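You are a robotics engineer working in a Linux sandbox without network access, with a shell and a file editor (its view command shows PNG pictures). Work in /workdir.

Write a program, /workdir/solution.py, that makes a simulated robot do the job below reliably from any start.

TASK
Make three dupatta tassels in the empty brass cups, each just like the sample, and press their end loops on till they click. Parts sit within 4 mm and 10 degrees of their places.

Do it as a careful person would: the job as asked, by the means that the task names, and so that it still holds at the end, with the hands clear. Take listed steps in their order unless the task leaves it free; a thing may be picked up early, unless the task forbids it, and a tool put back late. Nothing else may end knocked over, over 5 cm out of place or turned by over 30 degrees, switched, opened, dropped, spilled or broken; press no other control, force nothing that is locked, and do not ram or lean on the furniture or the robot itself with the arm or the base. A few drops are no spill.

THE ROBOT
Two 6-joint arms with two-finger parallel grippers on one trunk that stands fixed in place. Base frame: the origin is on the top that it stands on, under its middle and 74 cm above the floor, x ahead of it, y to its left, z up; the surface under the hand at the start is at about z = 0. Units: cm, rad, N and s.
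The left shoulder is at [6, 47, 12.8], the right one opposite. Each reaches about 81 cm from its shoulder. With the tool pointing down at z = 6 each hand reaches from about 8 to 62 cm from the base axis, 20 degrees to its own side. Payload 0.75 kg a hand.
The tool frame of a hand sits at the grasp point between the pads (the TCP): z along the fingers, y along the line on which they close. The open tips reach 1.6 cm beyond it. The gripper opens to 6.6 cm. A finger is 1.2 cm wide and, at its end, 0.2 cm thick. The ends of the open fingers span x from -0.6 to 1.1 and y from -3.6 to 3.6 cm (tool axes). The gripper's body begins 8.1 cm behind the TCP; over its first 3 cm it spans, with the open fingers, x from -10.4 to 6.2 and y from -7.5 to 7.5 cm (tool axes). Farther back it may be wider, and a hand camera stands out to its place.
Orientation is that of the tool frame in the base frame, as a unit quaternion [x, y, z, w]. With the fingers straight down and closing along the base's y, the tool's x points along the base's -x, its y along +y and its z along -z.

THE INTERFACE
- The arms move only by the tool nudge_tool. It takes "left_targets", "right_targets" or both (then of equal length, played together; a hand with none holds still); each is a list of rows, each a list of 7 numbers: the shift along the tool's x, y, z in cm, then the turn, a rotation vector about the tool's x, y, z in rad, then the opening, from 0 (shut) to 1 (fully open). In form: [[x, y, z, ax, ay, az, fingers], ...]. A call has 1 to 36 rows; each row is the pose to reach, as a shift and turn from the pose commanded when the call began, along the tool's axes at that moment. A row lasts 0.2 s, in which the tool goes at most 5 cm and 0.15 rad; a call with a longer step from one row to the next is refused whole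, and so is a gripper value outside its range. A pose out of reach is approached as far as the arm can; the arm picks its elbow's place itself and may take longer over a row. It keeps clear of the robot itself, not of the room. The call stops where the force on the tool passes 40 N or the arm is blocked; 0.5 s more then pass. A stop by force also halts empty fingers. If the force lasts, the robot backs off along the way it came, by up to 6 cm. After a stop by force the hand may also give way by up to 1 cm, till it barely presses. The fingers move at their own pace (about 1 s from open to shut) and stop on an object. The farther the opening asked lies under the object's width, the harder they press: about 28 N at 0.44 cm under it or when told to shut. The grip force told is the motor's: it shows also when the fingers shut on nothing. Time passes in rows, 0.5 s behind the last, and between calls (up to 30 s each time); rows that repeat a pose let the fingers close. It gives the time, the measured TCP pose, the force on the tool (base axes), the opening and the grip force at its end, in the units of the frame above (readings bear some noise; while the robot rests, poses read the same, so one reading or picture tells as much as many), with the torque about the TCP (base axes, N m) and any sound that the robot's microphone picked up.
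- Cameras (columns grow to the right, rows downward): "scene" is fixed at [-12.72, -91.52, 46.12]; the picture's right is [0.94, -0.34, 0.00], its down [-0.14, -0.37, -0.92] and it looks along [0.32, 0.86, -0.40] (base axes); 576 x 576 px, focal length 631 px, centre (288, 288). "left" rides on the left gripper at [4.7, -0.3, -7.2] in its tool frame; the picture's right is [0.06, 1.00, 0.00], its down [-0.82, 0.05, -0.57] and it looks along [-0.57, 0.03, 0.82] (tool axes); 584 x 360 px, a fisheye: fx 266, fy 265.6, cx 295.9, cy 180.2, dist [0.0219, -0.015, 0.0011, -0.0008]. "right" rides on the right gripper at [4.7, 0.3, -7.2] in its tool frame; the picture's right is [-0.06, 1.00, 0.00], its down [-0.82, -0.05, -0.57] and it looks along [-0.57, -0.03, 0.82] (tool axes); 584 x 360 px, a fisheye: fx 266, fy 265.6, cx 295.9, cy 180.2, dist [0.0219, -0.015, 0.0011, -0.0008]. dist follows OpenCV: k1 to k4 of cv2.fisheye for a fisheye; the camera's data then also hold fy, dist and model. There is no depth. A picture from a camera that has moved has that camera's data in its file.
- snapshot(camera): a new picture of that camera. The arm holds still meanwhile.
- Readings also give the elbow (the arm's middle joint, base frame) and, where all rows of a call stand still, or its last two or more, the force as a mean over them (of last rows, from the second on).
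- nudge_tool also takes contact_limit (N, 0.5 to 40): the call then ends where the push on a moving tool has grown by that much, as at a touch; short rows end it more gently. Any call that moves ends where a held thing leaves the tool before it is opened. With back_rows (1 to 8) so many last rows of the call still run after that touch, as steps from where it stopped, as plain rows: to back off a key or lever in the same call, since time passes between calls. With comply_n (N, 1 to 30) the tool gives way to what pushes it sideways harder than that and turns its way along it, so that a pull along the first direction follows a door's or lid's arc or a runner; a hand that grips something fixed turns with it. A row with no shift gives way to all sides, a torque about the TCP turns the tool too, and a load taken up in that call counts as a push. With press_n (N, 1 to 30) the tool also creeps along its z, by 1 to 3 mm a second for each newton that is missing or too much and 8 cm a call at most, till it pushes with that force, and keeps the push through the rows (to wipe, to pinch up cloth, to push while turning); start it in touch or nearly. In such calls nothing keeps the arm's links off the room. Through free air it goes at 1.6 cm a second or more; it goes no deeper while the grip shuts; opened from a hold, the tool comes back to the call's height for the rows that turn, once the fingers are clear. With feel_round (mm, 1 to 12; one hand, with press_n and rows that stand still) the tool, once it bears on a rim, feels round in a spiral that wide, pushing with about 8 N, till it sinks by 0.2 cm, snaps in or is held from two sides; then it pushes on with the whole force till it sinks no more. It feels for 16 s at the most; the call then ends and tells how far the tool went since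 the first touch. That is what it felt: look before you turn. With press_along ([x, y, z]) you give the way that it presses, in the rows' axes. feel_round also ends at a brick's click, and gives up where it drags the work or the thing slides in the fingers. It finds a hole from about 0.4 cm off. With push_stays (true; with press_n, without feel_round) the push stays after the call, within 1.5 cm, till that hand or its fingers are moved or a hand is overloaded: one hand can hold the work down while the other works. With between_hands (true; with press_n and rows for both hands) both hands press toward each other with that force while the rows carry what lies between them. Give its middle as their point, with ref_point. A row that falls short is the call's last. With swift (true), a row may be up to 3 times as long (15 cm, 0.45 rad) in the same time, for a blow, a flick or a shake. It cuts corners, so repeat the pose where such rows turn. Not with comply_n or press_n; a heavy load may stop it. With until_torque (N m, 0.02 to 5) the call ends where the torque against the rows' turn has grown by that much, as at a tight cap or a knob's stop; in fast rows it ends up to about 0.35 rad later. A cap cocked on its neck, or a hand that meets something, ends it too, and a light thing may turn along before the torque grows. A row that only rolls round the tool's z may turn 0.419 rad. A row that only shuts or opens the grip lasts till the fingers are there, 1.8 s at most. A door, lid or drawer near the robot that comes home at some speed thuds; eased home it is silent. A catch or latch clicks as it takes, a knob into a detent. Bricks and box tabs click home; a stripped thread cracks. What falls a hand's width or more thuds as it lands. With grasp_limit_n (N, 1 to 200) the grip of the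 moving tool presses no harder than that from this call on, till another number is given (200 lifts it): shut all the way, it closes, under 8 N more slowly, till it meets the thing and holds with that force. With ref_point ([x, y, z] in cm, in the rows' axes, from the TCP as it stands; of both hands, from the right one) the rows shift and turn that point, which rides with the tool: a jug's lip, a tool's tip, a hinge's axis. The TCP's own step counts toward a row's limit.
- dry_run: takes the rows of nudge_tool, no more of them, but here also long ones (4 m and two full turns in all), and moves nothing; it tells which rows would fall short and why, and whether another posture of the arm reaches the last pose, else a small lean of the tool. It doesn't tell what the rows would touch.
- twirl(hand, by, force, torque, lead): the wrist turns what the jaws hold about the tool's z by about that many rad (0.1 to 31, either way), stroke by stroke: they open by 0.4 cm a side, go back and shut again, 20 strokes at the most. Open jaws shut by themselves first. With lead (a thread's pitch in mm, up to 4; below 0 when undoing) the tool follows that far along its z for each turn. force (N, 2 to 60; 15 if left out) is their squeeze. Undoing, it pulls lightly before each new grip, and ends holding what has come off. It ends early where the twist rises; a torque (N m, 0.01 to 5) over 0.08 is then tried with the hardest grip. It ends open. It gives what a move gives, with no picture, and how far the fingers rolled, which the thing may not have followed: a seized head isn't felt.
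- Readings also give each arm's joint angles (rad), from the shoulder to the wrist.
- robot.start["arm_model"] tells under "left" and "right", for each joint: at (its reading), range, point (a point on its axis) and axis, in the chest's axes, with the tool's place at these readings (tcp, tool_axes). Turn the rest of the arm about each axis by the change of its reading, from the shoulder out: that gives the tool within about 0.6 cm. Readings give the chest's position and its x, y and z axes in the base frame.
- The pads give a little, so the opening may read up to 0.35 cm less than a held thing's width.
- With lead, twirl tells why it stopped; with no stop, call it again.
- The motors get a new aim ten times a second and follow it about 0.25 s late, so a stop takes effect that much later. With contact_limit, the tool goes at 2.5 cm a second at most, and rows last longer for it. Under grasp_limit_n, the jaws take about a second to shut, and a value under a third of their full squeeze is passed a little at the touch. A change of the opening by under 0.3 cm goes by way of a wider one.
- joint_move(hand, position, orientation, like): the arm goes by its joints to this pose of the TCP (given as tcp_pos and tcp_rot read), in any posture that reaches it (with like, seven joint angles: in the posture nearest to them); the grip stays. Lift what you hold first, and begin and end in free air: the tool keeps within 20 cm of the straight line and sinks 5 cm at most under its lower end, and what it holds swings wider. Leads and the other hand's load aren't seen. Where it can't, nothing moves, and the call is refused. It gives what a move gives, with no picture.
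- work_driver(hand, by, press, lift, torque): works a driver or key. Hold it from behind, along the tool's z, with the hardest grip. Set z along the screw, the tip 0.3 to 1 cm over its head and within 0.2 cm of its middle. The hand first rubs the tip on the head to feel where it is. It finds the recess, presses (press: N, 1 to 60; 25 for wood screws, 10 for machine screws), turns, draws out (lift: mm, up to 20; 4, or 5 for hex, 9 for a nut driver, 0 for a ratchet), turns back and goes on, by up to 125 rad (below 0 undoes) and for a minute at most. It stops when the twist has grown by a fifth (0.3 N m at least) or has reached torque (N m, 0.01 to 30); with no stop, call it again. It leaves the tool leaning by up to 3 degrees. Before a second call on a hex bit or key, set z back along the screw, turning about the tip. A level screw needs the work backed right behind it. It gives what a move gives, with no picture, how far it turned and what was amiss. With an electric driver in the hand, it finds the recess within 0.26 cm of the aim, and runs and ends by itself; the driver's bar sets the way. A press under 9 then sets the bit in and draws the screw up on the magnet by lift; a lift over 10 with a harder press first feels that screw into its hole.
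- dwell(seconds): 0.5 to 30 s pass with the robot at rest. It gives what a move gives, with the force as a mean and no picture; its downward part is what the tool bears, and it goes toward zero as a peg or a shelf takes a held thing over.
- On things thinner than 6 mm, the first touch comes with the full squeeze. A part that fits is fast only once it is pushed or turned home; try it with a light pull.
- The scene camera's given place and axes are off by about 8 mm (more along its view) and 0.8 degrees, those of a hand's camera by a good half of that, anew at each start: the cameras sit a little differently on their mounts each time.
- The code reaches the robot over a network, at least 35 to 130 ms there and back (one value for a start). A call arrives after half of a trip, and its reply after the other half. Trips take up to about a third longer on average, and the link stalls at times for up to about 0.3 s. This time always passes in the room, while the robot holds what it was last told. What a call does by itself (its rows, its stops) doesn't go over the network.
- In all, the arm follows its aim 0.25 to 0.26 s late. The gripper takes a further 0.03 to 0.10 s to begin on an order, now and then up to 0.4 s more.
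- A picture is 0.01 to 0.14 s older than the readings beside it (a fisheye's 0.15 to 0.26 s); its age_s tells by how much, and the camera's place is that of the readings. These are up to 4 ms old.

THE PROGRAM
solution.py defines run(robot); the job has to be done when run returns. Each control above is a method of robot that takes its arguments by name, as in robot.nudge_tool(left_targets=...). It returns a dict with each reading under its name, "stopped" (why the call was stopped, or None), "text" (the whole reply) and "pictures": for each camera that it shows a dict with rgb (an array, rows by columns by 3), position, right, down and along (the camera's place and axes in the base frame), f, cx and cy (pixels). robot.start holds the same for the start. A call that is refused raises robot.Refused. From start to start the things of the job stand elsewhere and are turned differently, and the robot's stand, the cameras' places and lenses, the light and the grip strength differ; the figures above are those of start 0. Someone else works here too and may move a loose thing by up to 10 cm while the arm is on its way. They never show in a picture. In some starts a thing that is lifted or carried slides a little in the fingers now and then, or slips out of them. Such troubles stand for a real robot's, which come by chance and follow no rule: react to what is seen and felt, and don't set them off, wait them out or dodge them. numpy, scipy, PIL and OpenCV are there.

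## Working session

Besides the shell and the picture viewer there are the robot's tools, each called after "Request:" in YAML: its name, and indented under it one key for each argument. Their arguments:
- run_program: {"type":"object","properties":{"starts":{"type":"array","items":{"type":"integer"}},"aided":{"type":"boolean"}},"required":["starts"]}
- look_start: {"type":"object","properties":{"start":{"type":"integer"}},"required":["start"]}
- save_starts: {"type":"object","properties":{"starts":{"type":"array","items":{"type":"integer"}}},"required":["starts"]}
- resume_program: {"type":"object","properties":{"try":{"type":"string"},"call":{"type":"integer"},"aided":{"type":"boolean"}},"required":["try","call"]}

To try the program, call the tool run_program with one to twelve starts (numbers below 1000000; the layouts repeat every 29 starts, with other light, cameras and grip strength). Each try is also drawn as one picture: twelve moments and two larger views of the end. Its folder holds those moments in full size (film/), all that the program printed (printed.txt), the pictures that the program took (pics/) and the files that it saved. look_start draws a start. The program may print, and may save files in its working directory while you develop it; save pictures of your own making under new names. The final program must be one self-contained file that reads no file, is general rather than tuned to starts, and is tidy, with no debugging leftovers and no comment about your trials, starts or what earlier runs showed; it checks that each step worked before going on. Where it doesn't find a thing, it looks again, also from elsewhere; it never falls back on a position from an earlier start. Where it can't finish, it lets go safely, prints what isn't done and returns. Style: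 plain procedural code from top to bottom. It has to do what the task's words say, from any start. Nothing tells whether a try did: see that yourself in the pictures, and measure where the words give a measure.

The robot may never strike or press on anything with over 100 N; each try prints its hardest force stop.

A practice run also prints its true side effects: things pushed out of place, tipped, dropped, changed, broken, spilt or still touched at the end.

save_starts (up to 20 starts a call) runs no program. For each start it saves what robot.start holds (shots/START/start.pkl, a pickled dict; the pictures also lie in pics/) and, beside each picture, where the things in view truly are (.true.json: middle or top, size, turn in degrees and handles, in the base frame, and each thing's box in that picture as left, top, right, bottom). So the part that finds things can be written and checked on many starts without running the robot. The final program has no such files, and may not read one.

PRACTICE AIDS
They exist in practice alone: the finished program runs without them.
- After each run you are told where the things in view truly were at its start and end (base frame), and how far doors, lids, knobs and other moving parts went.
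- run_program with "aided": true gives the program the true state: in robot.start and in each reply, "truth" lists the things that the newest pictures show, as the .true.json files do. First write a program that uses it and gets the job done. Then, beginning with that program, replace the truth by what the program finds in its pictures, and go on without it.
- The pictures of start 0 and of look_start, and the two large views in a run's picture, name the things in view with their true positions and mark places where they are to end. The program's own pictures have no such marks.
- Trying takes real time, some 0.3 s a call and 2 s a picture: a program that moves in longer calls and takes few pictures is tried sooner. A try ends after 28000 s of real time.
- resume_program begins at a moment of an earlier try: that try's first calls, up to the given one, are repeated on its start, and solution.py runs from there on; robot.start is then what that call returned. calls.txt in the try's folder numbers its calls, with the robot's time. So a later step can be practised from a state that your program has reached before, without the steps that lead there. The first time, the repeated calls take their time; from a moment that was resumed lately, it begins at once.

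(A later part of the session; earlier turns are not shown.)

```bash
cd /workdir; cat src/a_head.py src/b_arm.py
```

```text
"""Make three tassels like the sample: tassel, bell cap, large bead, pearl bead, end loop.

The hand cameras first survey the table. The same pictures calibrate both arms, so that all later
poses are true ones and not merely what the motors read. Every part is then picked, carried and
set on under the eye of the cameras. Lengths are in cm, angles in rad.
"""
import cv2
import numpy as np
from scipy import ndimage, sparse
from scipy.sparse.linalg import splu
from scipy.spatial.transform import Rotation

HANDS = ("left", "right")
INWARD = {"left": -1, "right": 1}
JOINTS = [0, 1, 3, 4, 5, 6]
UP = np.array([0.0, 0.0, 1.0])
FULL_OPENING = 6.6
TRAY_FLOOR = 0.4

# Spread of an arm's errors: base shift and lean, joint zeros, shift and turn of the hand.
ERROR_SPREAD = np.r_[0.8, 0.3, 0.3, np.radians([0.3, 0.3, 1.0, 0.5, 0.5, 2.7, 2.2, 2.7]),
                     0.1, 0.1, 0.1, np.radians([0.35, 0.35, 0.35])]
JOINT_NOISE = np.array([0.9, 0.8, 0.8, 1.0, 1.0, 1.2]) * 1e-3
FRICTION_LAG = np.array([3.0, 12.0, 8.0, 2.5, 4.0, 3.5]) * 1e-3

# Outline of a fingertip in the tool frame; y counts outward from the finger's pad.
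FINGERTIP = np.array([[1.244, 1.107, -0.4], [0.924, 0.007, 1.61], [-0.103, -0.007, 1.56], [-1.007, 0.246, -0.9]])


def ball(radius, height, hole):
    """Profile of a bead as (radius, height) pairs."""
    angle = np.linspace(-1, 1, 13) * np.arccos(hole / radius)
    return np.c_[radius * np.cos(angle), height / 2 * (1 + np.sin(angle) / np.sin(angle[-1]))]


# Profiles of the things, all of which are round about an upright axis.
SHAPE = {
    "bead": ball(1.3, 2.3, 0.45),
    "pearl": ball(0.95, 1.6, 0.42),
    "cap": np.array([[1.25, 0], [1.2, 0.35], [1.08, 0.7], [0.88, 1.05], [0.62, 1.37], [0.42, 1.6]]),
    "loop": np.array([[0.63, 0], [0.63, 1.0], [0.45, 1.25]]),
    "cup": np.array([[1.8, 0], [1.8, 2.2]]),
    "tassel": np.array([[1.25, 0], [1.1, 3.5], [0.9, 6.5], [0.6, 6.9]]),
}
SHAPE["spare"] = SHAPE["bead"]

# Weights on red, green and blue, each relative to the table's, that make a thing stand out.
GOLD = (0.0, 1.0, -1.0)
TINT = {"bead": (-1.0, 1.0, 0.0), "pearl": (0.0, -0.4, 1.0), "cap": GOLD, "loop": GOLD, "spare": GOLD,
        "cup": (0.0, 1.0, -1.25), "tassel": (1.0, -1.0, 0.0)}

ARM = {}
VIEWS = []
MARKS = []
WORLD = {}


class Trouble(Exception):
    """A step did not work."""


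# ---------------------------------------------------------------- geometry

def unit(v):
    return v / np.linalg.norm(v, axis=-1, keepdims=True)


def length(v):
    return np.linalg.norm(v, axis=-1)


def turn(vector):
    return cv2.Rodrigues(np.asarray(vector, float))[0]


def turn_of(matrix):
    return Rotation.from_matrix(matrix).as_rotvec()


def axes_of(*columns):
    return Rotation.from_matrix(np.array(columns, float).T).as_matrix()


def wrap(angle):
    return (angle + np.pi) % (2 * np.pi) - np.pi


def level(heading):
    return np.array([np.cos(heading), np.sin(heading), 0.0])


def attitude(heading, tilt):
    """Tool axes with the fingers leaning from straight down toward the heading."""
    return turn(UP * heading) @ turn([0, np.pi - tilt, 0])


# ---------------------------------------------------------------- arms

def load_arm(hand, start):
    model, picture = start["arm_model"][hand], start["pictures"][hand]
    chest = UP * start["chest position"][2]
    position = np.array(start[hand + "_tcp_pos"], float)
    axes = Rotation.from_quat(start[hand + "_tcp_rot"]).as_matrix()
    ARM[hand] = {
        "axis": unit(np.array(model["axis"], float)[JOINTS]), "point": np.array(model["point"])[JOINTS] + chest,
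        "at": np.array(model["at"])[JOINTS], "range": np.array(model["range"])[JOINTS],
        "tcp": np.array(model["tcp"]) + chest, "axes": axes_of(*model["tool_axes"]),
        "errors": np.zeros(len(ERROR_SPREAD)), "order": (position, axes), "grip": 1.0,
        "lag": {1: FRICTION_LAG.copy(), -1: -FRICTION_LAG}, "way": np.zeros(6),
        "lens": {key: picture[key] for key in ("f", "fy", "cx", "cy", "dist")},
        "mount": (axes.T @ (picture["position"] - position),
                  axes.T @ axes_of(picture["right"], picture["down"], picture["along"])),
    }
    take_reading(hand, start)
    ARM[hand]["aim"] = ARM[hand]["q"]


def chain(hand, q, true=True):
    """Tool position and axes, and each joint's axis and place: as they truly are, or as read."""
    arm = ARM[hand]
    errors = arm["errors"] * true
    axes = turn([errors[3], errors[4], 0])
    shift = arm["point"][0] - axes @ arm["point"][0] + errors[:3]
    joint_axes, joint_points = [], []
    for axis, point, angle in zip(arm["axis"], arm["point"], q - arm["at"] + errors[5:11]):
        joint_axes.append(axes @ axis)
        joint_points.append(axes @ point + shift)
        axes = axes @ turn(axis * angle)
        shift = joint_points[-1] - axes @ point
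    tool = axes @ arm["axes"]
    position = axes @ arm["tcp"] + shift + tool @ errors[11:14]
    return position, tool @ turn(errors[14:]), np.array(joint_axes), np.array(joint_points)


def take_reading(hand, reply):
    """Note the joint angles, made finer by the tool's position, which has more digits."""
    arm = ARM[hand]
    q = np.array(reply[hand + "_joint angles"], float)[JOINTS]
    position, _, axes, points = chain(hand, q, true=False)
    rates = np.cross(axes, position - points).T
    miss = np.array(reply[hand + "_tcp_pos"]) - position
    arm["q"] = q + rates.T @ np.linalg.solve(rates @ rates.T + 400 * np.eye(3), miss)
    arm["width"] = reply[hand + "_grip_width"]


def pose(hand):
    return chain(hand, ARM[hand]["q"])[:2]


def bearing(hand, position):
    """Direction and distance of a place from the arm's base."""
    offset = position[:2] - ARM[hand]["point"][0, :2]
    return np.arctan2(offset[1], offset[0]), length(offset)


def solve(hand, position, axes, q=None):
    """Joint angles that truly reach a pose, or None."""
    arm = ARM[hand]
    if q is None:
        direction = bearing(hand, position - 20 * axes[:, 2])[0]
        roll = wrap(direction - np.arctan2(-axes[0, 1], axes[1, 1]))
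        q = np.array([direction * INWARD[hand], 0.0, 1.8, 0.0, 0.9, roll * INWARD[hand]])
    for _ in range(25):
        here, tool, joint_axes, points = chain(hand, q)
        miss = np.r_[position - here, 20 * cv2.Rodrigues(axes @ tool.T)[0].ravel()]
        if abs(miss).max() < 2e-3:
            inside = (q > arm["range"][:, 0] + 0.06).all() and (q < arm["range"][:, 1] - 0.06).all()
            return q if inside and q[2] > 0.33 and q[4] > 0.15 else None
        rates = np.vstack([np.cross(joint_axes, here - points).T, 20 * joint_axes.T])
        step = np.linalg.solve(rates.T @ rates + 0.02 * np.eye(6), rates.T @ miss)
        q = q + step * min(1, 0.4 / abs(step).max())
    return None


def drive(hand, goals, settle=2, **options):
    """Run through joint goals, one a row. Each joint is led by the lag that its friction causes."""
    arm = ARM[hand]
    last, aims = arm["q"], []
    began, aim = last, arm["aim"]
    for goal in goals:
        moving = abs(goal - last) > 4e-4
        arm["way"] = np.where(moving, np.sign(goal - last), arm["way"])
        began = np.where(moving, last, began)
        aim = np.where(moving, goal + np.where(arm["way"] > 0, arm["lag"][1], arm["lag"][-1]), aim)
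        last = np.where(moving, goal, last)
        aims.append(aim)
    before = arm["q"]
    reply = send(hand, aims + [aim] * settle, **options)
    lag = arm["aim"] - arm["q"]
    for way in (1, -1):
        pulled = (arm["way"] == way) & (last != before) & (reply["stopped"] is None)
        arm["lag"][way] = np.where(pulled, lag, arm["lag"][way])
    return reply


def send(hand, aims, **options):
    """Command joint aims as rows of tool poses."""
    arm = ARM[hand]
    poses = []
    for aim in aims:
        before = poses[-1][0] if poses else arm["aim"]
        (p0, r0), (p1, r1) = chain(hand, before, False)[:2], chain(hand, aim, False)[:2]
        count = int(max(length(p1 - p0) / 4.8, length(turn_of(r1 @ r0.T)) / 0.14)) + 1
        for q in np.linspace(before, aim, count + 1)[1:]:
            poses.append((q, *chain(hand, q, False)[:2]))
    for first in range(0, len(poses), 36):
        batch = poses[first:first + 36]
        origin, axes = arm["order"]
        rows = [np.r_[axes.T @ (p - origin), turn_of(axes.T @ r), arm["grip"]].tolist() for _, p, r in batch]
        reply = WORLD["robot"].nudge_tool(**{hand + "_targets": rows}, **options)
        for each in HANDS:
            take_reading(each, reply)
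        arm["aim"], arm["order"] = batch[-1][0], batch[-1][1:]
        if reply["stopped"]:
            arm["aim"], arm["order"] = arm["q"], chain(hand, arm["q"], False)[:2]
            break
    return reply


def route(hand, start, end, pace):
    """Poses from one to another, swung round the arm's base, easing in and out."""
    (a0, r0), (a1, r1) = bearing(hand, start[0]), bearing(hand, end[0])
    own0, own1 = turn(-UP * a0) @ start[1], turn(-UP * a1) @ end[1]
    twist = turn_of(own1 @ own0.T)
    span = max(np.hypot(length(end[0] - start[0]), 0.1 * (a1 - a0) * r0), 28 * length(twist), 28 * abs(a1 - a0))
    poses = []
    for t in np.linspace(0, 1, int(1.25 * span / pace) + 2)[1:]:
        t = 0.5 * t + 0.5 * t * t * (3 - 2 * t)
        angle, radius = a0 + t * (a1 - a0), r0 + t * (r1 - r0)
        position = ARM[hand]["point"][0] + radius * level(angle)
        position[2] = start[0][2] + t * (end[0][2] - start[0][2])
        poses.append((position, turn(UP * angle) @ turn(t * twist) @ own0))
    return poses


def follow(hand, poses, q):
    """Joint goals for a row of poses, or None if one is out of reach."""
    goals = []
    for position, axes in poses:
        q = solve(hand, position, axes, q)
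        if q is None:
            return None
        goals.append(q)
    return goals


def go(hand, *stops, pace=3.0, **options):
    """Move the tool through true poses."""
    poses = [pose(hand)]
    for stop in stops:
        poses += route(hand, poses[-1], stop, pace)
    goals = follow(hand, poses[1:], ARM[hand]["q"])
    if goals is None:
        raise Trouble(f"the {hand} hand cannot reach {np.round(stops[-1][0], 1)}")
    reply = drive(hand, goals, **options)
    if reply["stopped"]:
        raise Trouble(f"the {hand} hand was stopped: {reply['stopped']}")
    return reply


def trim(hand, position, axes, within=0.04, tries=5):
    """Take out what is left of a position error, mostly with the wrist, which moves most finely."""
    arm = ARM[hand]
    ease = np.array([1.0, 0.8, 1.2, 5.0, 5.0, 5.0])
    for _ in range(tries):
        here, tool, joint_axes, points = chain(hand, arm["q"])
        weight = np.array([1, 1, 0.5])
        if length((position - here) * weight) < within:
            return
        rates = np.vstack([(np.cross(joint_axes, here - points) * weight).T, 2.0 * joint_axes.T]) * ease
        miss = np.r_[(position - here) * weight, 2.0 * turn_of(axes @ tool.T)]
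        step = ease * np.linalg.solve(rates.T @ rates + 20 * np.eye(6), rates.T @ miss)
        drive(hand, [arm["q"] + step], settle=1)


def grip(hand, width, rows=1):
    """Set the opening in cm; 0 shuts the fingers with their full force."""
    ARM[hand]["grip"] = float(np.clip(width / FULL_OPENING, 0, 1))
    return send(hand, [ARM[hand]["aim"]] * rows)
```

```bash
cd /workdir; cat src/c_vision.py
```

```text
# ---------------------------------------------------------------- pictures

def bend(lens, angle):
    k = lens["dist"]
    square = angle * angle
    return 1 + square * (k[0] + square * (k[1] + square * (k[2] + square * k[3])))


def project(lens, points):
    """Pixels of points given in the camera's frame."""
    radius = np.hypot(points[..., 0], points[..., 1]) + 1e-9
    angle = np.arctan2(radius, points[..., 2])
    scale = angle * bend(lens, angle) / radius
    return np.stack([lens["cx"] + lens["f"] * scale * points[..., 0],
                     lens["cy"] + lens["fy"] * scale * points[..., 1]], -1)


def rays(lens, pixels):
    """Directions of pixels in the camera's frame."""
    x, y = (pixels[..., 0] - lens["cx"]) / lens["f"], (pixels[..., 1] - lens["cy"]) / lens["fy"]
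    radius = angle = np.hypot(x, y) + 1e-9
    for _ in range(5):
        angle = radius / bend(lens, angle)
    return np.stack([np.sin(angle) * x / radius, np.sin(angle) * y / radius, np.cos(angle)], -1)


def sample(image, pixels):
    grid = pixels.reshape(-1, pixels.shape[-2], 2).astype(np.float32)
    values = cv2.remap(image, grid, None, cv2.INTER_LINEAR, borderMode=cv2.BORDER_REPLICATE)
    return values.reshape(pixels.shape[:-1] + image.shape[2:])


def place_view(view):
    """Work out where the camera stood, by the calibration as it is now."""
    offset, mount = ARM[view["hand"]]["mount"]
    position, tool, view["joint axes"], view["joint points"] = chain(view["hand"], view["q"] + view["noise"])
    view["tcp"], view["tool"], view["eye"], view["axes"] = position, tool, position + tool @ offset, tool @ mount


def snap(hand):
    """Take a picture with a hand's camera."""
    arm = ARM[hand]
    picture = WORLD["robot"].snapshot(camera=hand)["pictures"][hand]
    view = {"hand": hand, "lens": arm["lens"], "rgb": np.asarray(picture["rgb"]), "q": arm["q"],
            "noise": np.zeros(6), "width": arm["width"], "sights": []}
    place_view(view)
    VIEWS.append(view)
    return view


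def local(view, points):
    return (points - view["eye"]) @ view["axes"]


def pixels_of(view, points):
    return project(view["lens"], local(view, points))


def on_plane(view, pixels, height):
    """Where the rays of pixels meet a level plane."""
    direction = rays(view["lens"], pixels) @ view["axes"].T
    reach = (height - view["eye"][2]) / np.minimum(direction[..., 2], -1e-3)
    return view["eye"] + direction * reach[..., None]


def table_colour(views):
    """The table's colour: the commonest bright, warm tint in the upper part of the pictures."""
    rgb = np.vstack([view["rgb"][4:120:3, 90:-90:3].reshape(-1, 3) for view in views]) + 1.0
    tint = np.log(rgb[:, [0, 2]] / rgb[:, [1]])
    keep = (rgb[:, 1] > 70) & (rgb.max(1) < 250) & (tint[:, 0] - tint[:, 1] > 0.1)
    middle = np.median(tint[keep], 0)
    for _ in range(3):
        middle = np.median(tint[keep & (length(tint - middle) < 0.07)], 0)
    return np.exp([middle[0], 0, middle[1]]).astype(np.float32)


def colours(view):
    """The picture with the table's colour as (1, 1, 1)."""
    if WORLD.get("shown") is not view:
        image = view["rgb"].astype(np.float32) / ARM[view["hand"]]["table colour"]
        coarse = image[::4, ::4].reshape(-1, 3) + 1
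        table = coarse[(np.ptp(np.log(coarse), axis=1) < 0.07) & (coarse[:, 1] > 75), 1]
        WORLD["shown"], WORLD["colours"] = view, image / np.float32(np.median(table) if len(table) > 300 else 170)
    return WORLD["colours"]


def in_sight(view, pixels, margin=3):
    height, width = view["rgb"].shape[:2]
    x, y = pixels[..., 0], pixels[..., 1]
    inside = (x > margin) & (x < width - 1 - margin) & (y > margin) & (y < height - 1 - margin)
    return inside & (np.hypot(x - view["lens"]["cx"], y - view["lens"]["cy"]) < 280)


def behind_fingers(view, pixels, grow=2):
    """Which pixels the hand's own fingers cover."""
    if WORLD.get("masked") is not view:
        offset, mount = ARM[view["hand"]]["mount"]
        mask = np.zeros(view["rgb"].shape[:2], np.uint8)
        for side in (-1, 1):
            corners = FINGERTIP + [0, view["width"] / 2, 0]
            corners[0] += 2.2 * (corners[0] - corners[1])
            corners[3] += 2.0 * (corners[3] - corners[2])
            edge = np.vstack([np.linspace(corners[k], corners[k + 1], 8) for k in range(3)]) * [1, side, 1]
            outline = project(view["lens"], (edge - offset) @ mount)
            far = 300 + 400 * side
            outline = np.vstack([[far, outline[0, 1]], outline, [outline[-1, 0], 500], [far, 500]])
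            cv2.fillPoly(mask, [np.round(outline).astype(np.int32)], 1)
        WORLD["masked"], WORLD["finger gap"] = view, cv2.distanceTransform(1 - mask, cv2.DIST_L2, 3)
    return sample(WORLD["finger gap"], pixels) <= grow


def find_edges(image, pixels, normals, reach):
    """Along each normal, the offset at which the image falls most steeply, and that fall a pixel."""
    steps = np.arange(-reach - 2, reach + 2.01, 0.25)
    profiles = sample(image, pixels[:, None] + steps[:, None] * normals[:, None])
    fall = -4 * ndimage.gaussian_filter1d(profiles, 3.2, axis=1, order=1)
    best = fall[:, 8:-8].argmax(1) + 8
    a, b, c = (fall[np.arange(len(best)), best + k] for k in (-1, 0, 1))
    peak = (b >= a) & (b >= c)
    return steps[best] + 0.25 * np.clip(0.5 * (a - c) / np.minimum(a - 2 * b + c, -1e-9), -1, 1), b * peak


def edge_step(rates, offsets, weights, scale, stiffness):
    """Robust least squares step that brings an outline onto its edges, and the misses left."""
    step = np.zeros(rates.shape[1])
    for spread in (3 * scale, 2 * scale, scale, scale):
        w = weights / (1 + ((offsets - rates @ step) / spread) ** 2) ** 2
        step = np.linalg.solve(rates.T @ (rates * w[:, None]) + stiffness, rates.T @ (w * offsets))
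    return step, offsets - rates @ step


def pixel_rates(lens, points, normals):
    """How fast outline points move along their normals when they shift in the camera's frame."""
    moved = project(lens, points[:, None] + 1e-3 * np.eye(3)) - project(lens, points)[:, None]
    return np.einsum("nkj,nj->nk", moved, normals) * 1e3


def calibrate_mount(hand, views):
    """Find where the camera truly sits from the outline of the open fingertips."""
    arm = ARM[hand]
    lens, (offset, mount) = arm["lens"], arm["mount"]
    bright = -np.sort([view["rgb"][..., 0] for view in views], 0)[-3].astype(np.float32)
    points, along = [], []
    for side in (-1, 1):
        corners = (FINGERTIP + [0, np.mean([view["width"] for view in views]) / 2, 0]) * [1, side, 1]
        for k, count in enumerate((10, 8, 12)):
            points.append(corners[k] + (corners[k + 1] - corners[k]) * np.linspace(0.15, 0.85, count)[:, None])
            along.append(np.tile((corners[k + 1] - corners[k]) * side, (count, 1)))
    points, along = (np.vstack(points) - offset) @ mount, np.vstack(along) @ mount
    tangent = unit(project(lens, points + 0.01 * along) - project(lens, points))
    normals = np.c_[-tangent[:, 1], tangent[:, 0]]
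    shifts = np.mgrid[-1.2:1.21:0.08, -1.6:1.61:0.08, -2.1:2.11:0.3].reshape(3, -1).T
    pixels, smooth = project(lens, points + shifts[:, None]), cv2.GaussianBlur(bright, (0, 0), 1.5)
    shift = shifts[(sample(smooth, pixels - 3 * normals) - sample(smooth, pixels + 3 * normals)).sum(1).argmax()]
    roll, middle = 0.0, unit(points.mean(0))
    for reach in (4, 3, 2, 2):
        moved = points @ turn(middle * roll).T + shift
        offsets, falls = find_edges(bright, project(lens, moved), normals, reach)
        rates = pixel_rates(lens, moved, normals)
        rates = np.c_[rates, (rates * np.cross(middle, moved)).sum(1)]
        step, misses = edge_step(rates, offsets, 1.0 * (falls > 6), 0.6, np.diag([1, 1, 1, 100]))
        shift, roll = shift + step[:3], roll + step[3]
    if np.mean((abs(misses) < 1) & (falls > 6)) < 0.7:
        raise Trouble(f"the {hand} camera does not show its fingertips")
    mount = mount @ turn(-middle * roll)
    arm["mount"] = (offset - mount @ shift, mount)


def silhouette(lens, profile, foot, axis, count=40):
    """Points on the outline of a round, convex thing, their pixels and outward normals."""
    across = unit(np.cross(axis, foot + 1e-3))
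    angle = np.arange(48)[:, None] * np.pi / 24
    ring = 1.0012 * (np.cos(angle) * across + np.sin(angle) * np.cross(axis, across))
    points = (foot + profile[:, 1, None, None] * axis + profile[:, 0, None, None] * ring).reshape(-1, 3)
    hull = cv2.convexHull(project(lens, points).astype(np.float32), returnPoints=False).ravel()
    points = points[np.r_[hull, hull[0]]]
    run = np.r_[0, np.cumsum(length(np.diff(project(lens, points), axis=0)))]
    spots = (np.arange(count) + np.array([[0.5], [0.25], [0.75]])) * run[-1] / count
    points = np.stack([np.interp(spots, run, points[:, k]) for k in range(3)], -1)
    pixels, before, after = project(lens, points)
    normals = unit((after - before)[:, ::-1] * [1, -1])
    return points[0], pixels, normals * np.sign((normals * (pixels - pixels.mean(0))).sum())


def tinted(view, kind):
    return colours(view) @ np.array(TINT[kind], np.float32)


def middle_of(kind):
    return SHAPE[kind][-1, 1] / 2


def fit_outline(view, kind, foot, axis=UP, reach=4.0):
    """Fit a thing's outline near where it is expected. Gives a sight: its middle in the camera's frame."""
    lens, image, profile = view["lens"], tinted(view, kind), SHAPE[kind]
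    foot, axis = local(view, foot), axis @ view["axes"]
    for span in (reach, max(2.0, reach / 2), 2.0, 1.5):
        points, pixels, normals = silhouette(lens, profile, foot, axis)
        shown = in_sight(view, pixels) & ~behind_fingers(view, pixels)
        if kind == "loop":
            shown &= (points - foot) @ axis < 1.0
        if shown.sum() < 12:
            return None
        offsets, falls = find_edges(image, pixels, normals, span)
        weights = shown * np.clip(falls / max(np.median(falls[shown]), 0.01), 0, 1) ** 2
        rates, ray = pixel_rates(lens, points, normals), unit(foot)
        size = profile[:, 0].max() * lens["f"] / length(foot)
        stiffness = 1e-2 * np.eye(3) + np.outer(ray, ray) * (40 / length(foot)) ** 2
        step, misses = edge_step(rates, offsets, weights, 0.5 + 0.015 * size, stiffness)
        foot = foot + step
    good = shown & (abs(misses) < 0.7 + 0.02 * size) & (falls > 0.012)
    grasp = rates[good].T @ rates[good] * 0.5 / len(good) / (0.25 + 0.004 * size) ** 2 * 4
    ray = unit(foot)
    spread = np.linalg.inv(grasp + 1e-3 * np.eye(3)) + np.outer(ray, ray) * (0.3 * length(foot) / size) ** 2
    return {"kind": kind, "middle": foot + middle_of(kind) * axis, "weight": np.linalg.cholesky(np.linalg.inv(spread)).T,
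            "match": good.sum() / shown.sum(), "shown": shown.mean(), "fall": np.median(falls[shown]),
            "pixels": pixels, "normals": normals, "size": size}


def seen_at(view, sight):
    """Foot of a sighted thing by the picture alone."""
    return view["eye"] + view["axes"] @ sight["middle"] - UP * middle_of(sight["kind"])


def ground_at(view, sight, height):
    """Foot of a sighted thing, if it stands at that height."""
    lift = middle_of(sight["kind"])
    return on_plane(view, project(view["lens"], sight["middle"]), height + lift) - UP * lift


def tints(rgb):
    """Redness, blueness and brightness as logarithms; all are 0 on the table."""
    log = np.log(np.maximum(rgb, 0) + 0.03)
    return log[..., 0] - log[..., 1], log[..., 2] - log[..., 1], log[..., 1]


def grounds(rgb):
    """Which colours are the table's and which the tray's."""
    red, blue, bright = tints(rgb)
    return (abs(red) < 0.08) & (abs(blue) < 0.14), (red < -0.06) & (red > -0.35) & (blue > 0.14) & (bright < -0.15)


def blobs(view, mask, height):
    """Patches of a mask as (place on a level plane, width in cm)."""
    count, labels, stats, centres = cv2.connectedComponentsWithStats(mask.astype(np.uint8))
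    found = []
    for k in range(1, count):
        if stats[k, 4] >= 14 and in_sight(view, centres[k]):
            place = on_plane(view, centres[k], height)
            distance = length(place - view["eye"])
            if distance < 62 and view["eye"][2] - height > 0.3 * distance:
                found.append((place, 2 * np.sqrt(stats[k, 4] / np.pi) * distance / view["lens"]["f"]))
    return found


def spot_parts(view):
    """Sights of all small parts that stand on the table or the tray."""
    image = colours(view)
    red, blue, bright = tints(cv2.GaussianBlur(image, (0, 0), 0.8))
    gold = (blue < -0.25) & (red < 0.3)
    masks = [(("bead",), (red < -0.42) & (blue < 0.4) & (bright > -1.4)), (("cap", "loop"), gold)]
    masks += [(("pearl",), (blue > 0.06) & (abs(red + 0.06) < 0.13) & (bright + blue > least)) for least in (-0.05, 0.2)]
    sights = []
    for kinds, mask in masks:
        mask = cv2.morphologyEx(mask.astype(np.uint8), cv2.MORPH_CLOSE, np.ones((3, 3), np.uint8))
        for place, width in blobs(view, mask, 1.0):
            for kind in kinds:
                if 0.55 < width / (2 * SHAPE[kind][:, 0].max()) < (1.7 if kind == "loop" else 1.3):
                    foot = on_plane(view, pixels_of(view, place), 0.2 + middle_of(kind) + 0.25 * (kind == "loop"))
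                    foot[2] = 0.2
                    sight = check_part(view, fit_outline(view, kind, foot, reach=2.5 + 60 / length(place - view["eye"])))
                    if sight and all(length(unit(sight["middle"]) - unit(other["middle"])) * length(sight["middle"]) > 1
                                     for other in sights):
                        sights.append(sight)
    return sights


def check_part(view, sight):
    """Keep a sight only if outline, size and surroundings are those of a part standing free."""
    if not sight or sight["shown"] < 0.6 or sight["match"] < 0.6:
        return None
    foot = ground_at(view, sight, 0.2)
    ratio = length(sight["middle"]) / length(foot + UP * middle_of(sight["kind"]) - view["eye"])
    if abs(np.log(ratio)) > 0.1 + 1.0 / sight["size"]:
        return None
    image, pixels = colours(view), sight["pixels"]
    around = pixels + sight["normals"] * (3 + 0.25 * sight["size"])
    table, tray = grounds(sample(image, around)[in_sight(view, around, 0) & ~behind_fingers(view, around)])
    if len(table) < 12 or np.mean(table | tray) < 0.5:
        return None
    sight["floor"] = TRAY_FLOOR * (tray.sum() > table.sum())
    sight["bright"] = np.percentile(tints(sample(image, 0.6 * pixels + 0.4 * pixels.mean(0)))[2], 40)
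    if sight["kind"] == "cap" and sight["bright"] > -0.2:
        spare = fit_outline(view, "spare", foot - UP * 0.3)
        if spare and spare["match"] >= sight["match"]:
            return {**sight, **spare}
    return sight
```

```bash
cd /workdir; cat src/d_map.py; cat tmp/off.py tmp/t1.py tmp/cv.py dev/base.py dev/e3.py
```

```text
# ---------------------------------------------------------------- map and calibration

def new_mark(kind, foot, floor=None):
    """A thing on the map; its floor is the height it is known to stand at."""
    MARKS.append({"kind": kind, "foot": np.array(foot, float), "floor": floor, "there": True})
    return MARKS[-1]


def adjust(rounds=2):
    """Fit both arms' errors, the readings' noise and the things' places to all sights."""
    views = [view for view in VIEWS if any("mark" in sight for sight in view["sights"])]
    marks = list({id(s["mark"]): s["mark"] for view in views for s in view["sights"] if "mark" in s}.values())
    size = len(ERROR_SPREAD)
    first_mark = 2 * size + 6 * len(views)
    column = {id(mark): first_mark + 3 * k for k, mark in enumerate(marks)}
    for _ in range(rounds):
        values, rows, columns, misses = [], [], [], []
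        for k, view in enumerate(views):
            place_view(view)
            sights = [sight for sight in view["sights"] if "mark" in sight]
            points = np.array([s["mark"]["foot"] + UP * middle_of(s["kind"]) for s in sights])
            weight = np.array([s["weight"] for s in sights])
            miss = np.einsum("nij,nj->ni", weight, np.array([s["middle"] for s in sights]) - local(view, points))
            trust = 1 / np.sqrt(1 + (miss ** 2).sum(1) / 12)
            for sight, value in zip(sights, length(miss)):
                sight["miss"] = value
            spins = np.vstack([np.eye(3)[:2], view["joint axes"], view["tool"].T])
            hubs = np.vstack([view["joint points"][[0, 0]], view["joint points"], [view["tcp"]] * 3])
            swing = np.cross(spins, points[:, None] - hubs)
            plain, own = np.tile(np.eye(3), (len(sights), 1, 1)), np.tile(view["tool"].T, (len(sights), 1, 1))
            rates = np.concatenate([-plain, -swing[:, :8], -own, -swing[:, 8:], -swing[:, 2:8], plain], 1)
            rates = np.einsum("nij,nkj->nik", weight @ view["axes"].T * trust[:, None, None], rates)
            shared = np.r_[HANDS.index(view["hand"]) * size + np.arange(size), 2 * size + 6 * k + np.arange(6)]
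            where = np.array([np.r_[shared, column[id(s["mark"])] + np.arange(3)] for s in sights])
            rows.append(np.repeat(sum(map(len, misses)) + np.arange(miss.size), where.shape[1]))
            columns.append(np.repeat(where, 3, 0).ravel())
            values.append(rates.ravel())
            misses.append((miss * trust[:, None]).ravel())
        firmness = [ERROR_SPREAD ** -2] * 2 + [JOINT_NOISE ** -2] * len(views)
        pull = [-ARM[hand]["errors"] for hand in HANDS] + [-view["noise"] for view in views]
        for mark in marks:
            drop = 0.0 if mark["floor"] is None else mark["floor"] - mark["foot"][2]
            firmness.append([1e-2, 1e-2, 1e-2 if mark["floor"] is None else 1 / (0.02 ** 2 + (drop / 3) ** 2)])
            pull.append(UP * drop)
        firmness, pull, misses = np.concatenate(firmness), np.concatenate(pull), np.concatenate(misses)
        rates = sparse.csr_matrix((np.concatenate(values), (np.concatenate(rows), np.concatenate(columns))),
                                  (len(misses), len(pull)))
        step = splu((rates.T @ rates + sparse.diags(firmness)).tocsc()).solve(rates.T @ misses + firmness * pull)
        for k, hand in enumerate(HANDS):
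            ARM[hand]["errors"] = ARM[hand]["errors"] + step[k * size:(k + 1) * size]
        for k, view in enumerate(views):
            view["noise"] = view["noise"] + step[2 * size + 6 * k:][:6]
        for mark in marks:
            mark["foot"] = mark["foot"] + step[column[id(mark)]:][:3]
    for view in VIEWS:
        place_view(view)


def gather(views, gate):
    """Group sights of one kind that lie within the gate of each other into marks."""
    MARKS.clear()
    loose = [(view, sight, ground_at(view, sight, sight["floor"])) for view in views for sight in view["sights"]]
    for _, sight, _ in loose:
        sight.pop("mark", None)
    while loose:
        places = np.array([place[:2] for _, _, place in loose])
        kinds = np.array([sight["kind"] for _, sight, _ in loose])
        gaps = length(places[:, None] - places) + 99 * (kinds[:, None] != kinds)
        seed = np.maximum(1 - (gaps / gate) ** 2, 0).sum(1).argmax()
        group = {}
        for k in np.argsort(gaps[seed]):
            if gaps[seed, k] < gate:
                group.setdefault(id(loose[k][0]), k)
        if len(group) < 2:
            break
        members = [loose[k] for k in group.values()]
        floor = np.median([sight["floor"] for _, sight, _ in members] + [members[0][1]["floor"]] * (1 - len(group) % 2))
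        mark = new_mark(str(kinds[seed]), np.r_[np.mean([place[:2] for _, _, place in members], 0), floor], floor)
        mark["count"] = len(members)
        for _, sight, _ in members:
            sight["mark"] = mark
        loose = [item for k, item in enumerate(loose) if k not in group.values()]


from cv import load,pics,save,grid,pickle,sys
import time,glob
exec(''.join(open(f).read() for f in sorted(glob.glob('/workdir/src/[a-y]_*.py'))))
def truths(L):
    TT={}
    for tag,r in L:
        for t in r.get('truth',[]): TT[t['name'],tuple(t['centre'])]=t
    return list(TT.values())
NAME={'bead':'large bead','pearl':'pearl bead','cap':'bell cap','loop':'end loop','spare':'spare bead','tassel':'silk tassel'}
def replay(run):
    L=load(run);ARM.clear();VIEWS.clear();MARKS.clear();WORLD.clear()
    for h in HANDS: load_arm(h,L[0][1])
    class Rb:
        def snapshot(s,camera): return {'pictures':{camera:s.c}}
    WORLD['robot']=rb=Rb()
    for c in pics(L):
        if c['name']=='scene' or c['tag'] in('fing','start'): continue
        take_reading(c['name'],c['read']);rb.c=c;snap(c['name'])
    return L
def show(view,scale=1):
    im=cv2.resize(view['rgb'],None,fx=scale,fy=scale,interpolation=cv2.INTER_CUBIC)
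    for s in view['sights']:
        for p in s['pixels']: cv2.circle(im,tuple(np.round((p+.5)*scale-.5).astype(int)),0,(255,0,255) if 'mark' in s else (255,0,0),-1)
        cv2.putText(im,s['kind'][:2],tuple((s['pixels'].max(0)*scale).astype(int)),0,.4,(0,0,255))
    return im
from off import *
np.set_printoptions(suppress=True,precision=2,linewidth=200)
for s in sys.argv[1:]:
    L=replay(f'006_start{s}');T=truths(L);t0=time.time()
    for h in HANDS:
        V=[v for v in VIEWS if v['hand']==h];m0=ARM[h]['mount'][0]
        calibrate_mount(h,V);ARM[h]['table colour']=table_colour(V)
    t1=time.time()
    for v in VIEWS: place_view(v);v['sights']=spot_parts(v)
    t2=time.time()
    for gate in(4,3,2,1.2):
        gather(VIEWS,gate);adjust(3)
    t3=time.time()
    for v in VIEWS: v['sights']=spot_parts(v)
    for gate in(1.2,.8):
        gather(VIEWS,gate);adjust(3)
    print(s,np.round([t1-t0,t2-t1,t3-t2],2),'lone',[x['kind'] for v in VIEWS for x in v['sights'] if 'mark' not in x],'miss',np.percentile([x['miss'] for v in VIEWS for x in v['sights'] if 'mark' in x],[50,90]))
    E=[]
    for m in MARKS:
        X=np.array([[*t['centre'][:2],t['foot_top_z'][0]] for t in T if t['name']==NAME[m['kind']]]);d=m['foot']-X[length(X-m['foot']).argmin()];E.append(d)
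    E=np.array(E);print('   mean',np.median(E,0),' '.join(f"{m['kind']}:{m['count']}"+(f"{d}" if length(d-np.median(E,0))>.3 else '') for m,d in zip(MARKS,E)))
    save('tmp/a.png',grid([show(v) for v in VIEWS[:12]],3))
import pickle,numpy as np,cv2,sys
from scipy.optimize import least_squares
from scipy.spatial.transform import Rotation as Rot
from scipy import ndimage as ndi
np.set_printoptions(suppress=True,precision=2,linewidth=200)
def proj(c,X):
    r=np.hypot(X[...,0],X[...,1])+1e-12; th=np.arctan2(r,X[...,2]); k=c['dist']
    td=th*(1+k[0]*th**2+k[1]*th**4+k[2]*th**6+k[3]*th**8)
    return np.stack([c['cx']+c['f']*td*X[...,0]/r,c['cy']+c['fy']*td*X[...,1]/r],-1)
def ray(c,U):
    x=(U[...,0]-c['cx'])/c['f'];y=(U[...,1]-c['cy'])/c['fy'];td=np.hypot(x,y)+1e-12;th=td.copy();k=c['dist']
    for _ in range(6): th=td/(1+k[0]*th**2+k[1]*th**4+k[2]*th**6+k[3]*th**8)
    return np.stack([np.sin(th)*x/td,np.sin(th)*y/td,np.cos(th)],-1)
def RC(c): return Rot.from_matrix(np.array([c['right'],c['down'],c['along']]).T).as_matrix()
def samp(img,U):
    return cv2.remap(img,U[...,0].astype(np.float32),U[...,1].astype(np.float32),cv2.INTER_CUBIC,borderMode=cv2.BORDER_REPLICATE)
def circ(c,img,d,a):
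    # refine direction d, angular radius a
    for it in range(3):
        e1=np.cross(d,[0,1,0]);e1/=np.linalg.norm(e1);e2=np.cross(d,e1)
        ph=np.linspace(0,2*np.pi,40,endpoint=False)[:,None]; w=max(0.35*a/(it+1),3/266); rr=a+np.linspace(-w,w,31)[None]
        D=d+np.tan(rr)[...,None]*(np.cos(ph)[...,None]*e1+np.sin(ph)[...,None]*e2)
        P=samp(img,proj(c,D))
        P=np.log(P+10); P=np.concatenate([P-P.mean(-1,keepdims=True),0.35*P.mean(-1,keepdims=True)],-1)
        g=np.linalg.norm(ndi.gaussian_filter1d(P,1.5,axis=1,order=1),axis=-1)
        k=g[:,2:-2].argmax(1)+2; r=rr[0][k]; x=np.tan(r)*np.cos(ph[:,0]);y=np.tan(r)*np.sin(ph[:,0])
        s=least_squares(lambda v:(np.hypot(x-v[0],y-v[1])-v[2])*266,[0,0,a],loss='cauchy',f_scale=0.5)
        d=d+s.x[0]*e1+s.x[1]*e2;d/=np.linalg.norm(d);a=np.arctan(s.x[2])
    return d,a,np.mean(abs(s.fun)<0.8)
def blobs(c):
    img=c['rgb'].astype(np.float32); hsv=cv2.cvtColor(cv2.GaussianBlur(c['rgb'],(0,0),0.8),cv2.COLOR_RGB2HSV).astype(int)
    H,S,V=hsv[...,0]*2,hsv[...,1],hsv[...,2]
    out=[]
    for n,m in dict(teal=(H>140)&(H<200)&(S>90)&(V>40),white=(S<65)&(V>135),pink=((H>325)|(H<5))&(S>60)&(S<170)&(V>110),yel=(H>35)&(H<58)&(S>165)&(V>140)).items():
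        m=ndi.binary_fill_holes(ndi.binary_opening(m)); lab,k=ndi.label(m)
        for i in range(1,k+1):
            y,x=np.nonzero(lab==i)
            if len(x)<25 or len(x)>4000 or y.min()<2: continue
            U=np.stack([x,y],-1).astype(float);D=ray(c,U);d=D.mean(0);d/=np.linalg.norm(d)
            a=np.sqrt(2*np.mean(np.sum((D-d)**2,1)))
            d2,a2,q=circ(c,img,d,a)
            if q>0.6 and abs(a2/a-1)<0.4: out.append((n,d2,a2,q))
    return out
def load(run):
    L=pickle.load(open(f'/workdir/runs/{run}/log.pkl','rb'))
    for t,r in L:
        for n,c in r.get('pictures',{}).items():
            if c['rgb'].ndim<3: c['rgb']=cv2.imdecode(c['rgb'],1)
    return L
def pics(L):
    last={};out=[]
    for tag,r in L:
        last.update({k:v for k,v in r.items() if k!='pictures'})
        for n,c in r.get('pictures',{}).items():
            c=dict(c);c['name']=n;c['tag']=tag;c['read']=dict(last);out.append(c)
    return out
def save(f,img): cv2.imwrite(f,np.ascontiguousarray(np.clip(img,0,255).astype(np.uint8)[...,::-1]) if img.ndim==3 else np.clip(img,0,255).astype(np.uint8))
def grid(ims,cols):
    ims=list(ims)
    while len(ims)%cols: ims.append(np.zeros_like(ims[0]))
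    return np.vstack([np.hstack(ims[i:i+cols]) for i in range(0,len(ims),cols)])
import numpy as np, pickle, time, os
from scipy.spatial.transform import Rotation as Rot
LOG=[]
class S: pass
G=S()
def keep(tag,r):
    d={k:v for k,v in r.items()}
    LOG.append((tag,d))
    if 'right_tcp_pos' in r or 'left_tcp_pos' in r:
        G.last={**getattr(G,'last',{}),**{k:v for k,v in r.items() if k!='pictures'}}
    return r
def dump():
    pickle.dump(LOG,open('log.pkl','wb'))
def pose(h):
    return np.array(G.last[h+'_tcp_pos'],float),Rot.from_quat(G.last[h+'_tcp_rot'])
def orient(yaw,tilt=0):
    return Rot.from_euler('z',yaw)*Rot.from_euler('y',np.pi-tilt)
def init(robot):
    G.robot=robot; keep('start',robot.start)
    G.cmd={h:pose(h) for h in('left','right')}
    G.open={h:1.0 for h in('left','right')}
def go(h,p,R=None,op=None,step=2.5,hold=2,tag='go',**kw):
    p0,R0=G.cmd[h]
    if R is None: R=R0
    if op is not None: G.open[h]=op
    d=R0.inv().apply(np.array(p,float)-p0); w=(R0.inv()*R).as_rotvec()
    n=int(min(36-hold,max(1,np.ceil(np.linalg.norm(d)/step),np.ceil(np.linalg.norm(w)/0.12))))
    rows=[[*(d*min(1,(i+1)/n)),*(w*min(1,(i+1)/n)),G.open[h]] for i in range(n+hold)]
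    rows=[[float(x) for x in r] for r in rows]
    r=keep(tag,G.robot.nudge_tool(**{h+'_targets':rows},**kw))
    G.cmd[h]=(np.array(p,float),R)
    pm,Rm=pose(h)
    print(tag,h,'t',r['time_s'],'cmd',np.round(p,2),'err',np.round(pm-p,2),'rot',np.round(np.degrees((Rm*R.inv()).as_rotvec()),2),'F',r[h+'_force'],'w',r[h+'_grip_width'],r[h+'_finger_force'],r['stopped'],list(r.get('pictures',{})))
    return r
def snap(c,tag='snap'):
    return keep(tag,G.robot.snapshot(camera=c))
import io,contextlib
def run(robot):
  np.set_printoptions(suppress=True,linewidth=200)
  with open('out.txt','w') as f, contextlib.redirect_stdout(f):
    init(robot)
    def P(h,a,r,z,dy,t):
        s=1 if h=='right' else -1
        a=np.radians(a)
        return np.array([6+r*np.cos(a),s*(-47+r*np.sin(a)),z]),orient(s*(a+np.radians(dy)),np.radians(t))
    for h in ('left','right'):
        p,R=P(h,15,26,28,0,0)
        go(h,p,R)
        r=keep('jm',robot.joint_move(hand=h,position=[float(x) for x in p],orientation=[float(x) for x in R.as_quat()]))
        print(r['text'])
    d=robot.dry_run(right_targets=[[0,0,0,0,0,0,1],[-10,0,0,0,0,0,1],[-60,0,0,0,0,0,1],[20,40,20,0,0,0,1]]); print(d)
    for h,V in (('right',[(0,22,26,0,-15),(5,36,27,0,-10),(30,46,27,0,0),(35,34,27,0,-10),(40,22,26,0,-15),(80,26,26,0,-15),(70,38,27,0,-10),(58,48,27,0,0),(60,50,26,-35,25),(50,44,22,35,25),(45,30,18,-35,20),(45,30,18,35,20),(15,26,28,0,0)]),
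                ('left',[(15,26,28,0,0),(30,40,28,0,-10),(35,24,28,0,-15),(75,22,28,0,-15),(70,36,28,0,-10),(55,48,28,0,0),(65,52,26,-35,25),(62,52,26,35,25),(62,54,22,0,25),(15,26,28,0,0)])):
        for v in V:
            go(h,*P(h,*v),step=3.5,hold=1); snap(h)
    for h in ('left','right'):
        for op in (0.6,0.3,0.1):
            go(h,G.cmd[h][0],op=op,hold=4); snap(h,'fing')
    snap('scene')
    for t,r in LOG:
        for n,c in r.get('pictures',{}).items():
            import cv2
            c['rgb']=cv2.imencode('.png',c['rgb'])[1]
    dump()
```

View /workdir/start0/pics/000_scene.png

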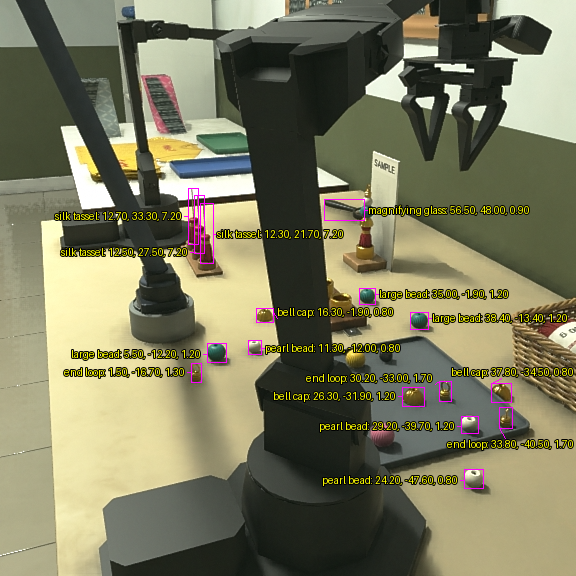

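```bash
cd /workdir/tmp; python3 t1.py 0; cat mont.py; ls ../shots/0 ../shots/0/pics; cat ../shots/0/pics/000_scene.true.json | head -c 2500
```

```text
0 [1.27 3.46 0.37] lone ['loop', 'pearl', 'pearl', 'cap', 'pearl', 'cap', 'cap', 'cap', 'cap', 'loop', 'pearl'] miss [1.04 1.74]
   mean [ 0.2  -0.22  0.  ] bead:17 bead:14 spare:10 cap:10 cap:9 cap:8 bead:8 loop:7 loop:6 loop:5 pearl:4 pearl:4 loop:2[ 4.69  6.43 -0.4 ]
import sys
from PIL import Image, ImageDraw
def mont(files,out,cols,scale=1,crop=None):
    ims=[Image.open(f).convert('RGB') for f in files]
    if crop: ims=[i.crop(crop) for i in ims]
    ims=[i.resize((int(i.width*scale),int(i.height*scale)),Image.LANCZOS) for i in ims]
    w=max(i.width for i in ims);h=max(i.height for i in ims)
    rows=(len(ims)+cols-1)//cols
    M=Image.new('RGB',(w*cols,h*rows))
    for k,i in enumerate(ims):
        M.paste(i,((k%cols)*w,(k//cols)*h))
        ImageDraw.Draw(M).text(((k%cols)*w+3,(k//cols)*h+3),'/'.join(files[k].split('/')[-3::2]),fill=(255,255,0))
    M.save(out)
if __name__=='__main__':
    mont(sys.argv[4:],sys.argv[1],int(sys.argv[2]),float(sys.argv[3]))
../shots/0:
pics
start.pkl

../shots/0/pics:
000_left.json
000_left.png
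000_left.true.json
000_right.json
000_right.png
000_right.true.json
000_scene.json
000_scene.png
000_scene.true.json
{"time_s": 0.0, "things": [{"name": "silk tassel", "centre": [12.7, 33.3, 7.2], "size": [2.5, 2.5, 12.9], "yaw": -92.0, "tilt": 0, "foot_top_z": [0.8, 13.7], "box": [188, 188, 198, 244]}, {"name": "bell cap", "centre": [37.8, -34.5, 0.8], "size": [2.5, 2.5, 1.6], "yaw": 45.0, "tilt": 0, "foot_top_z": [0.0, 1.6], "box": [491, 383, 511, 402]}, {"name": "large bead", "centre": [5.5, -12.2, 1.2], "size": [2.6, 2.7, 2.3], "yaw": -20.0, "tilt": 0, "foot_top_z": [0.0, 2.3], "box": [207, 343, 226, 362]}, {"name": "pearl bead", "centre": [24.2, -47.6, 0.8], "size": [1.9, 2.0, 1.6], "yaw": 19.0, "tilt": 0, "foot_top_z": [0.0, 1.6], "box": [464, 469, 483, 488]}, {"name": "silk tassel", "centre": [12.5, 27.5, 7.2], "size": [2.5, 2.5, 12.9], "yaw": -92.0, "tilt": 0, "foot_top_z": [0.8, 13.7], "box": [194, 195, 204, 253]}, {"name": "bell cap", "centre": [26.3, -31.9, 1.2], "size": [2.5, 2.5, 1.6], "yaw": 71.0, "tilt": 0, "foot_top_z": [0.4, 2.0], "box": [402, 387, 424, 406]}, {"name": "large bead", "centre": [38.4, -13.4, 1.2], "size": [2.6, 2.7, 2.3], "yaw": 138.0, "tilt": 0, "foot_top_z": [0.0, 2.3], "box": [410, 312, 428, 329]}, {"name": "pearl bead", "centre": [29.2, -39.7, 1.2], "size": [1.9, 2.0, 1.6], "yaw": -141.0, "tilt": 0, "foot_top_z": [0.4, 2.0], "box": [461, 416, 478, 433]}, {"name": "silk tassel", "centre": [12.3, 21.7, 7.2], "size": [2.5, 2.5, 12.9], "yaw": -92.0, "tilt": 0, "foot_top_z": [0.8, 13.7], "box": [200, 203, 213, 263]}, {"name": "bell cap", "centre": [16.3, -1.9, 0.8], "size": [2.5, 2.5, 1.6], "yaw": -82.0, "tilt": 0, "foot_top_z": [0.0, 1.6], "box": [256, 308, 273, 322]}, {"name": "large bead", "centre": [35.0, -1.9, 1.2], "size": [2.6, 2.7,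 2.3], "yaw": -129.0, "tilt": 0, "foot_top_z": [0.0, 2.3], "box": [359, 288, 375, 304]}, {"name": "pearl bead", "centre": [11.3, -12.0, 0.8], "size": [1.9, 2.0, 1.6], "yaw": 1.0, "tilt": 0, "foot_top_z": [0.0, 1.6], "box": [248, 340, 261, 354]}, {"name": "end loop", "centre": [30.2, -33.0, 1.7], "size": [1.4, 1.3, 2.6], "yaw": -71.0, "tilt": 0, "foot_top_z": [0.4, 3.0], "box": [439, 381, 451, 401]}, {"name": "end loop", "centre": [33.8, -40.5, 1.7], "size": [1.4, 1.3, 2.6], "yaw": -132.0, "tilt": 0, "foot_top_z": [0.4, 3.0], "box": [499, 407, 512, 428]}, {"name": "end loop", "centre": [1.5, -16.7, 1.3], "size": [1.4, 1.3, 2.6], "yaw": 129.0, "tilt": 0, "foot_top_z": [0.0, 2.6], "box": [191, 363, 201, 382]}, {"name": "magnifying glass", "centre": [56.5, 48.0, 0.9], "size": [19.0, 8.3, 1.8], "yaw": -65.0, "t
```

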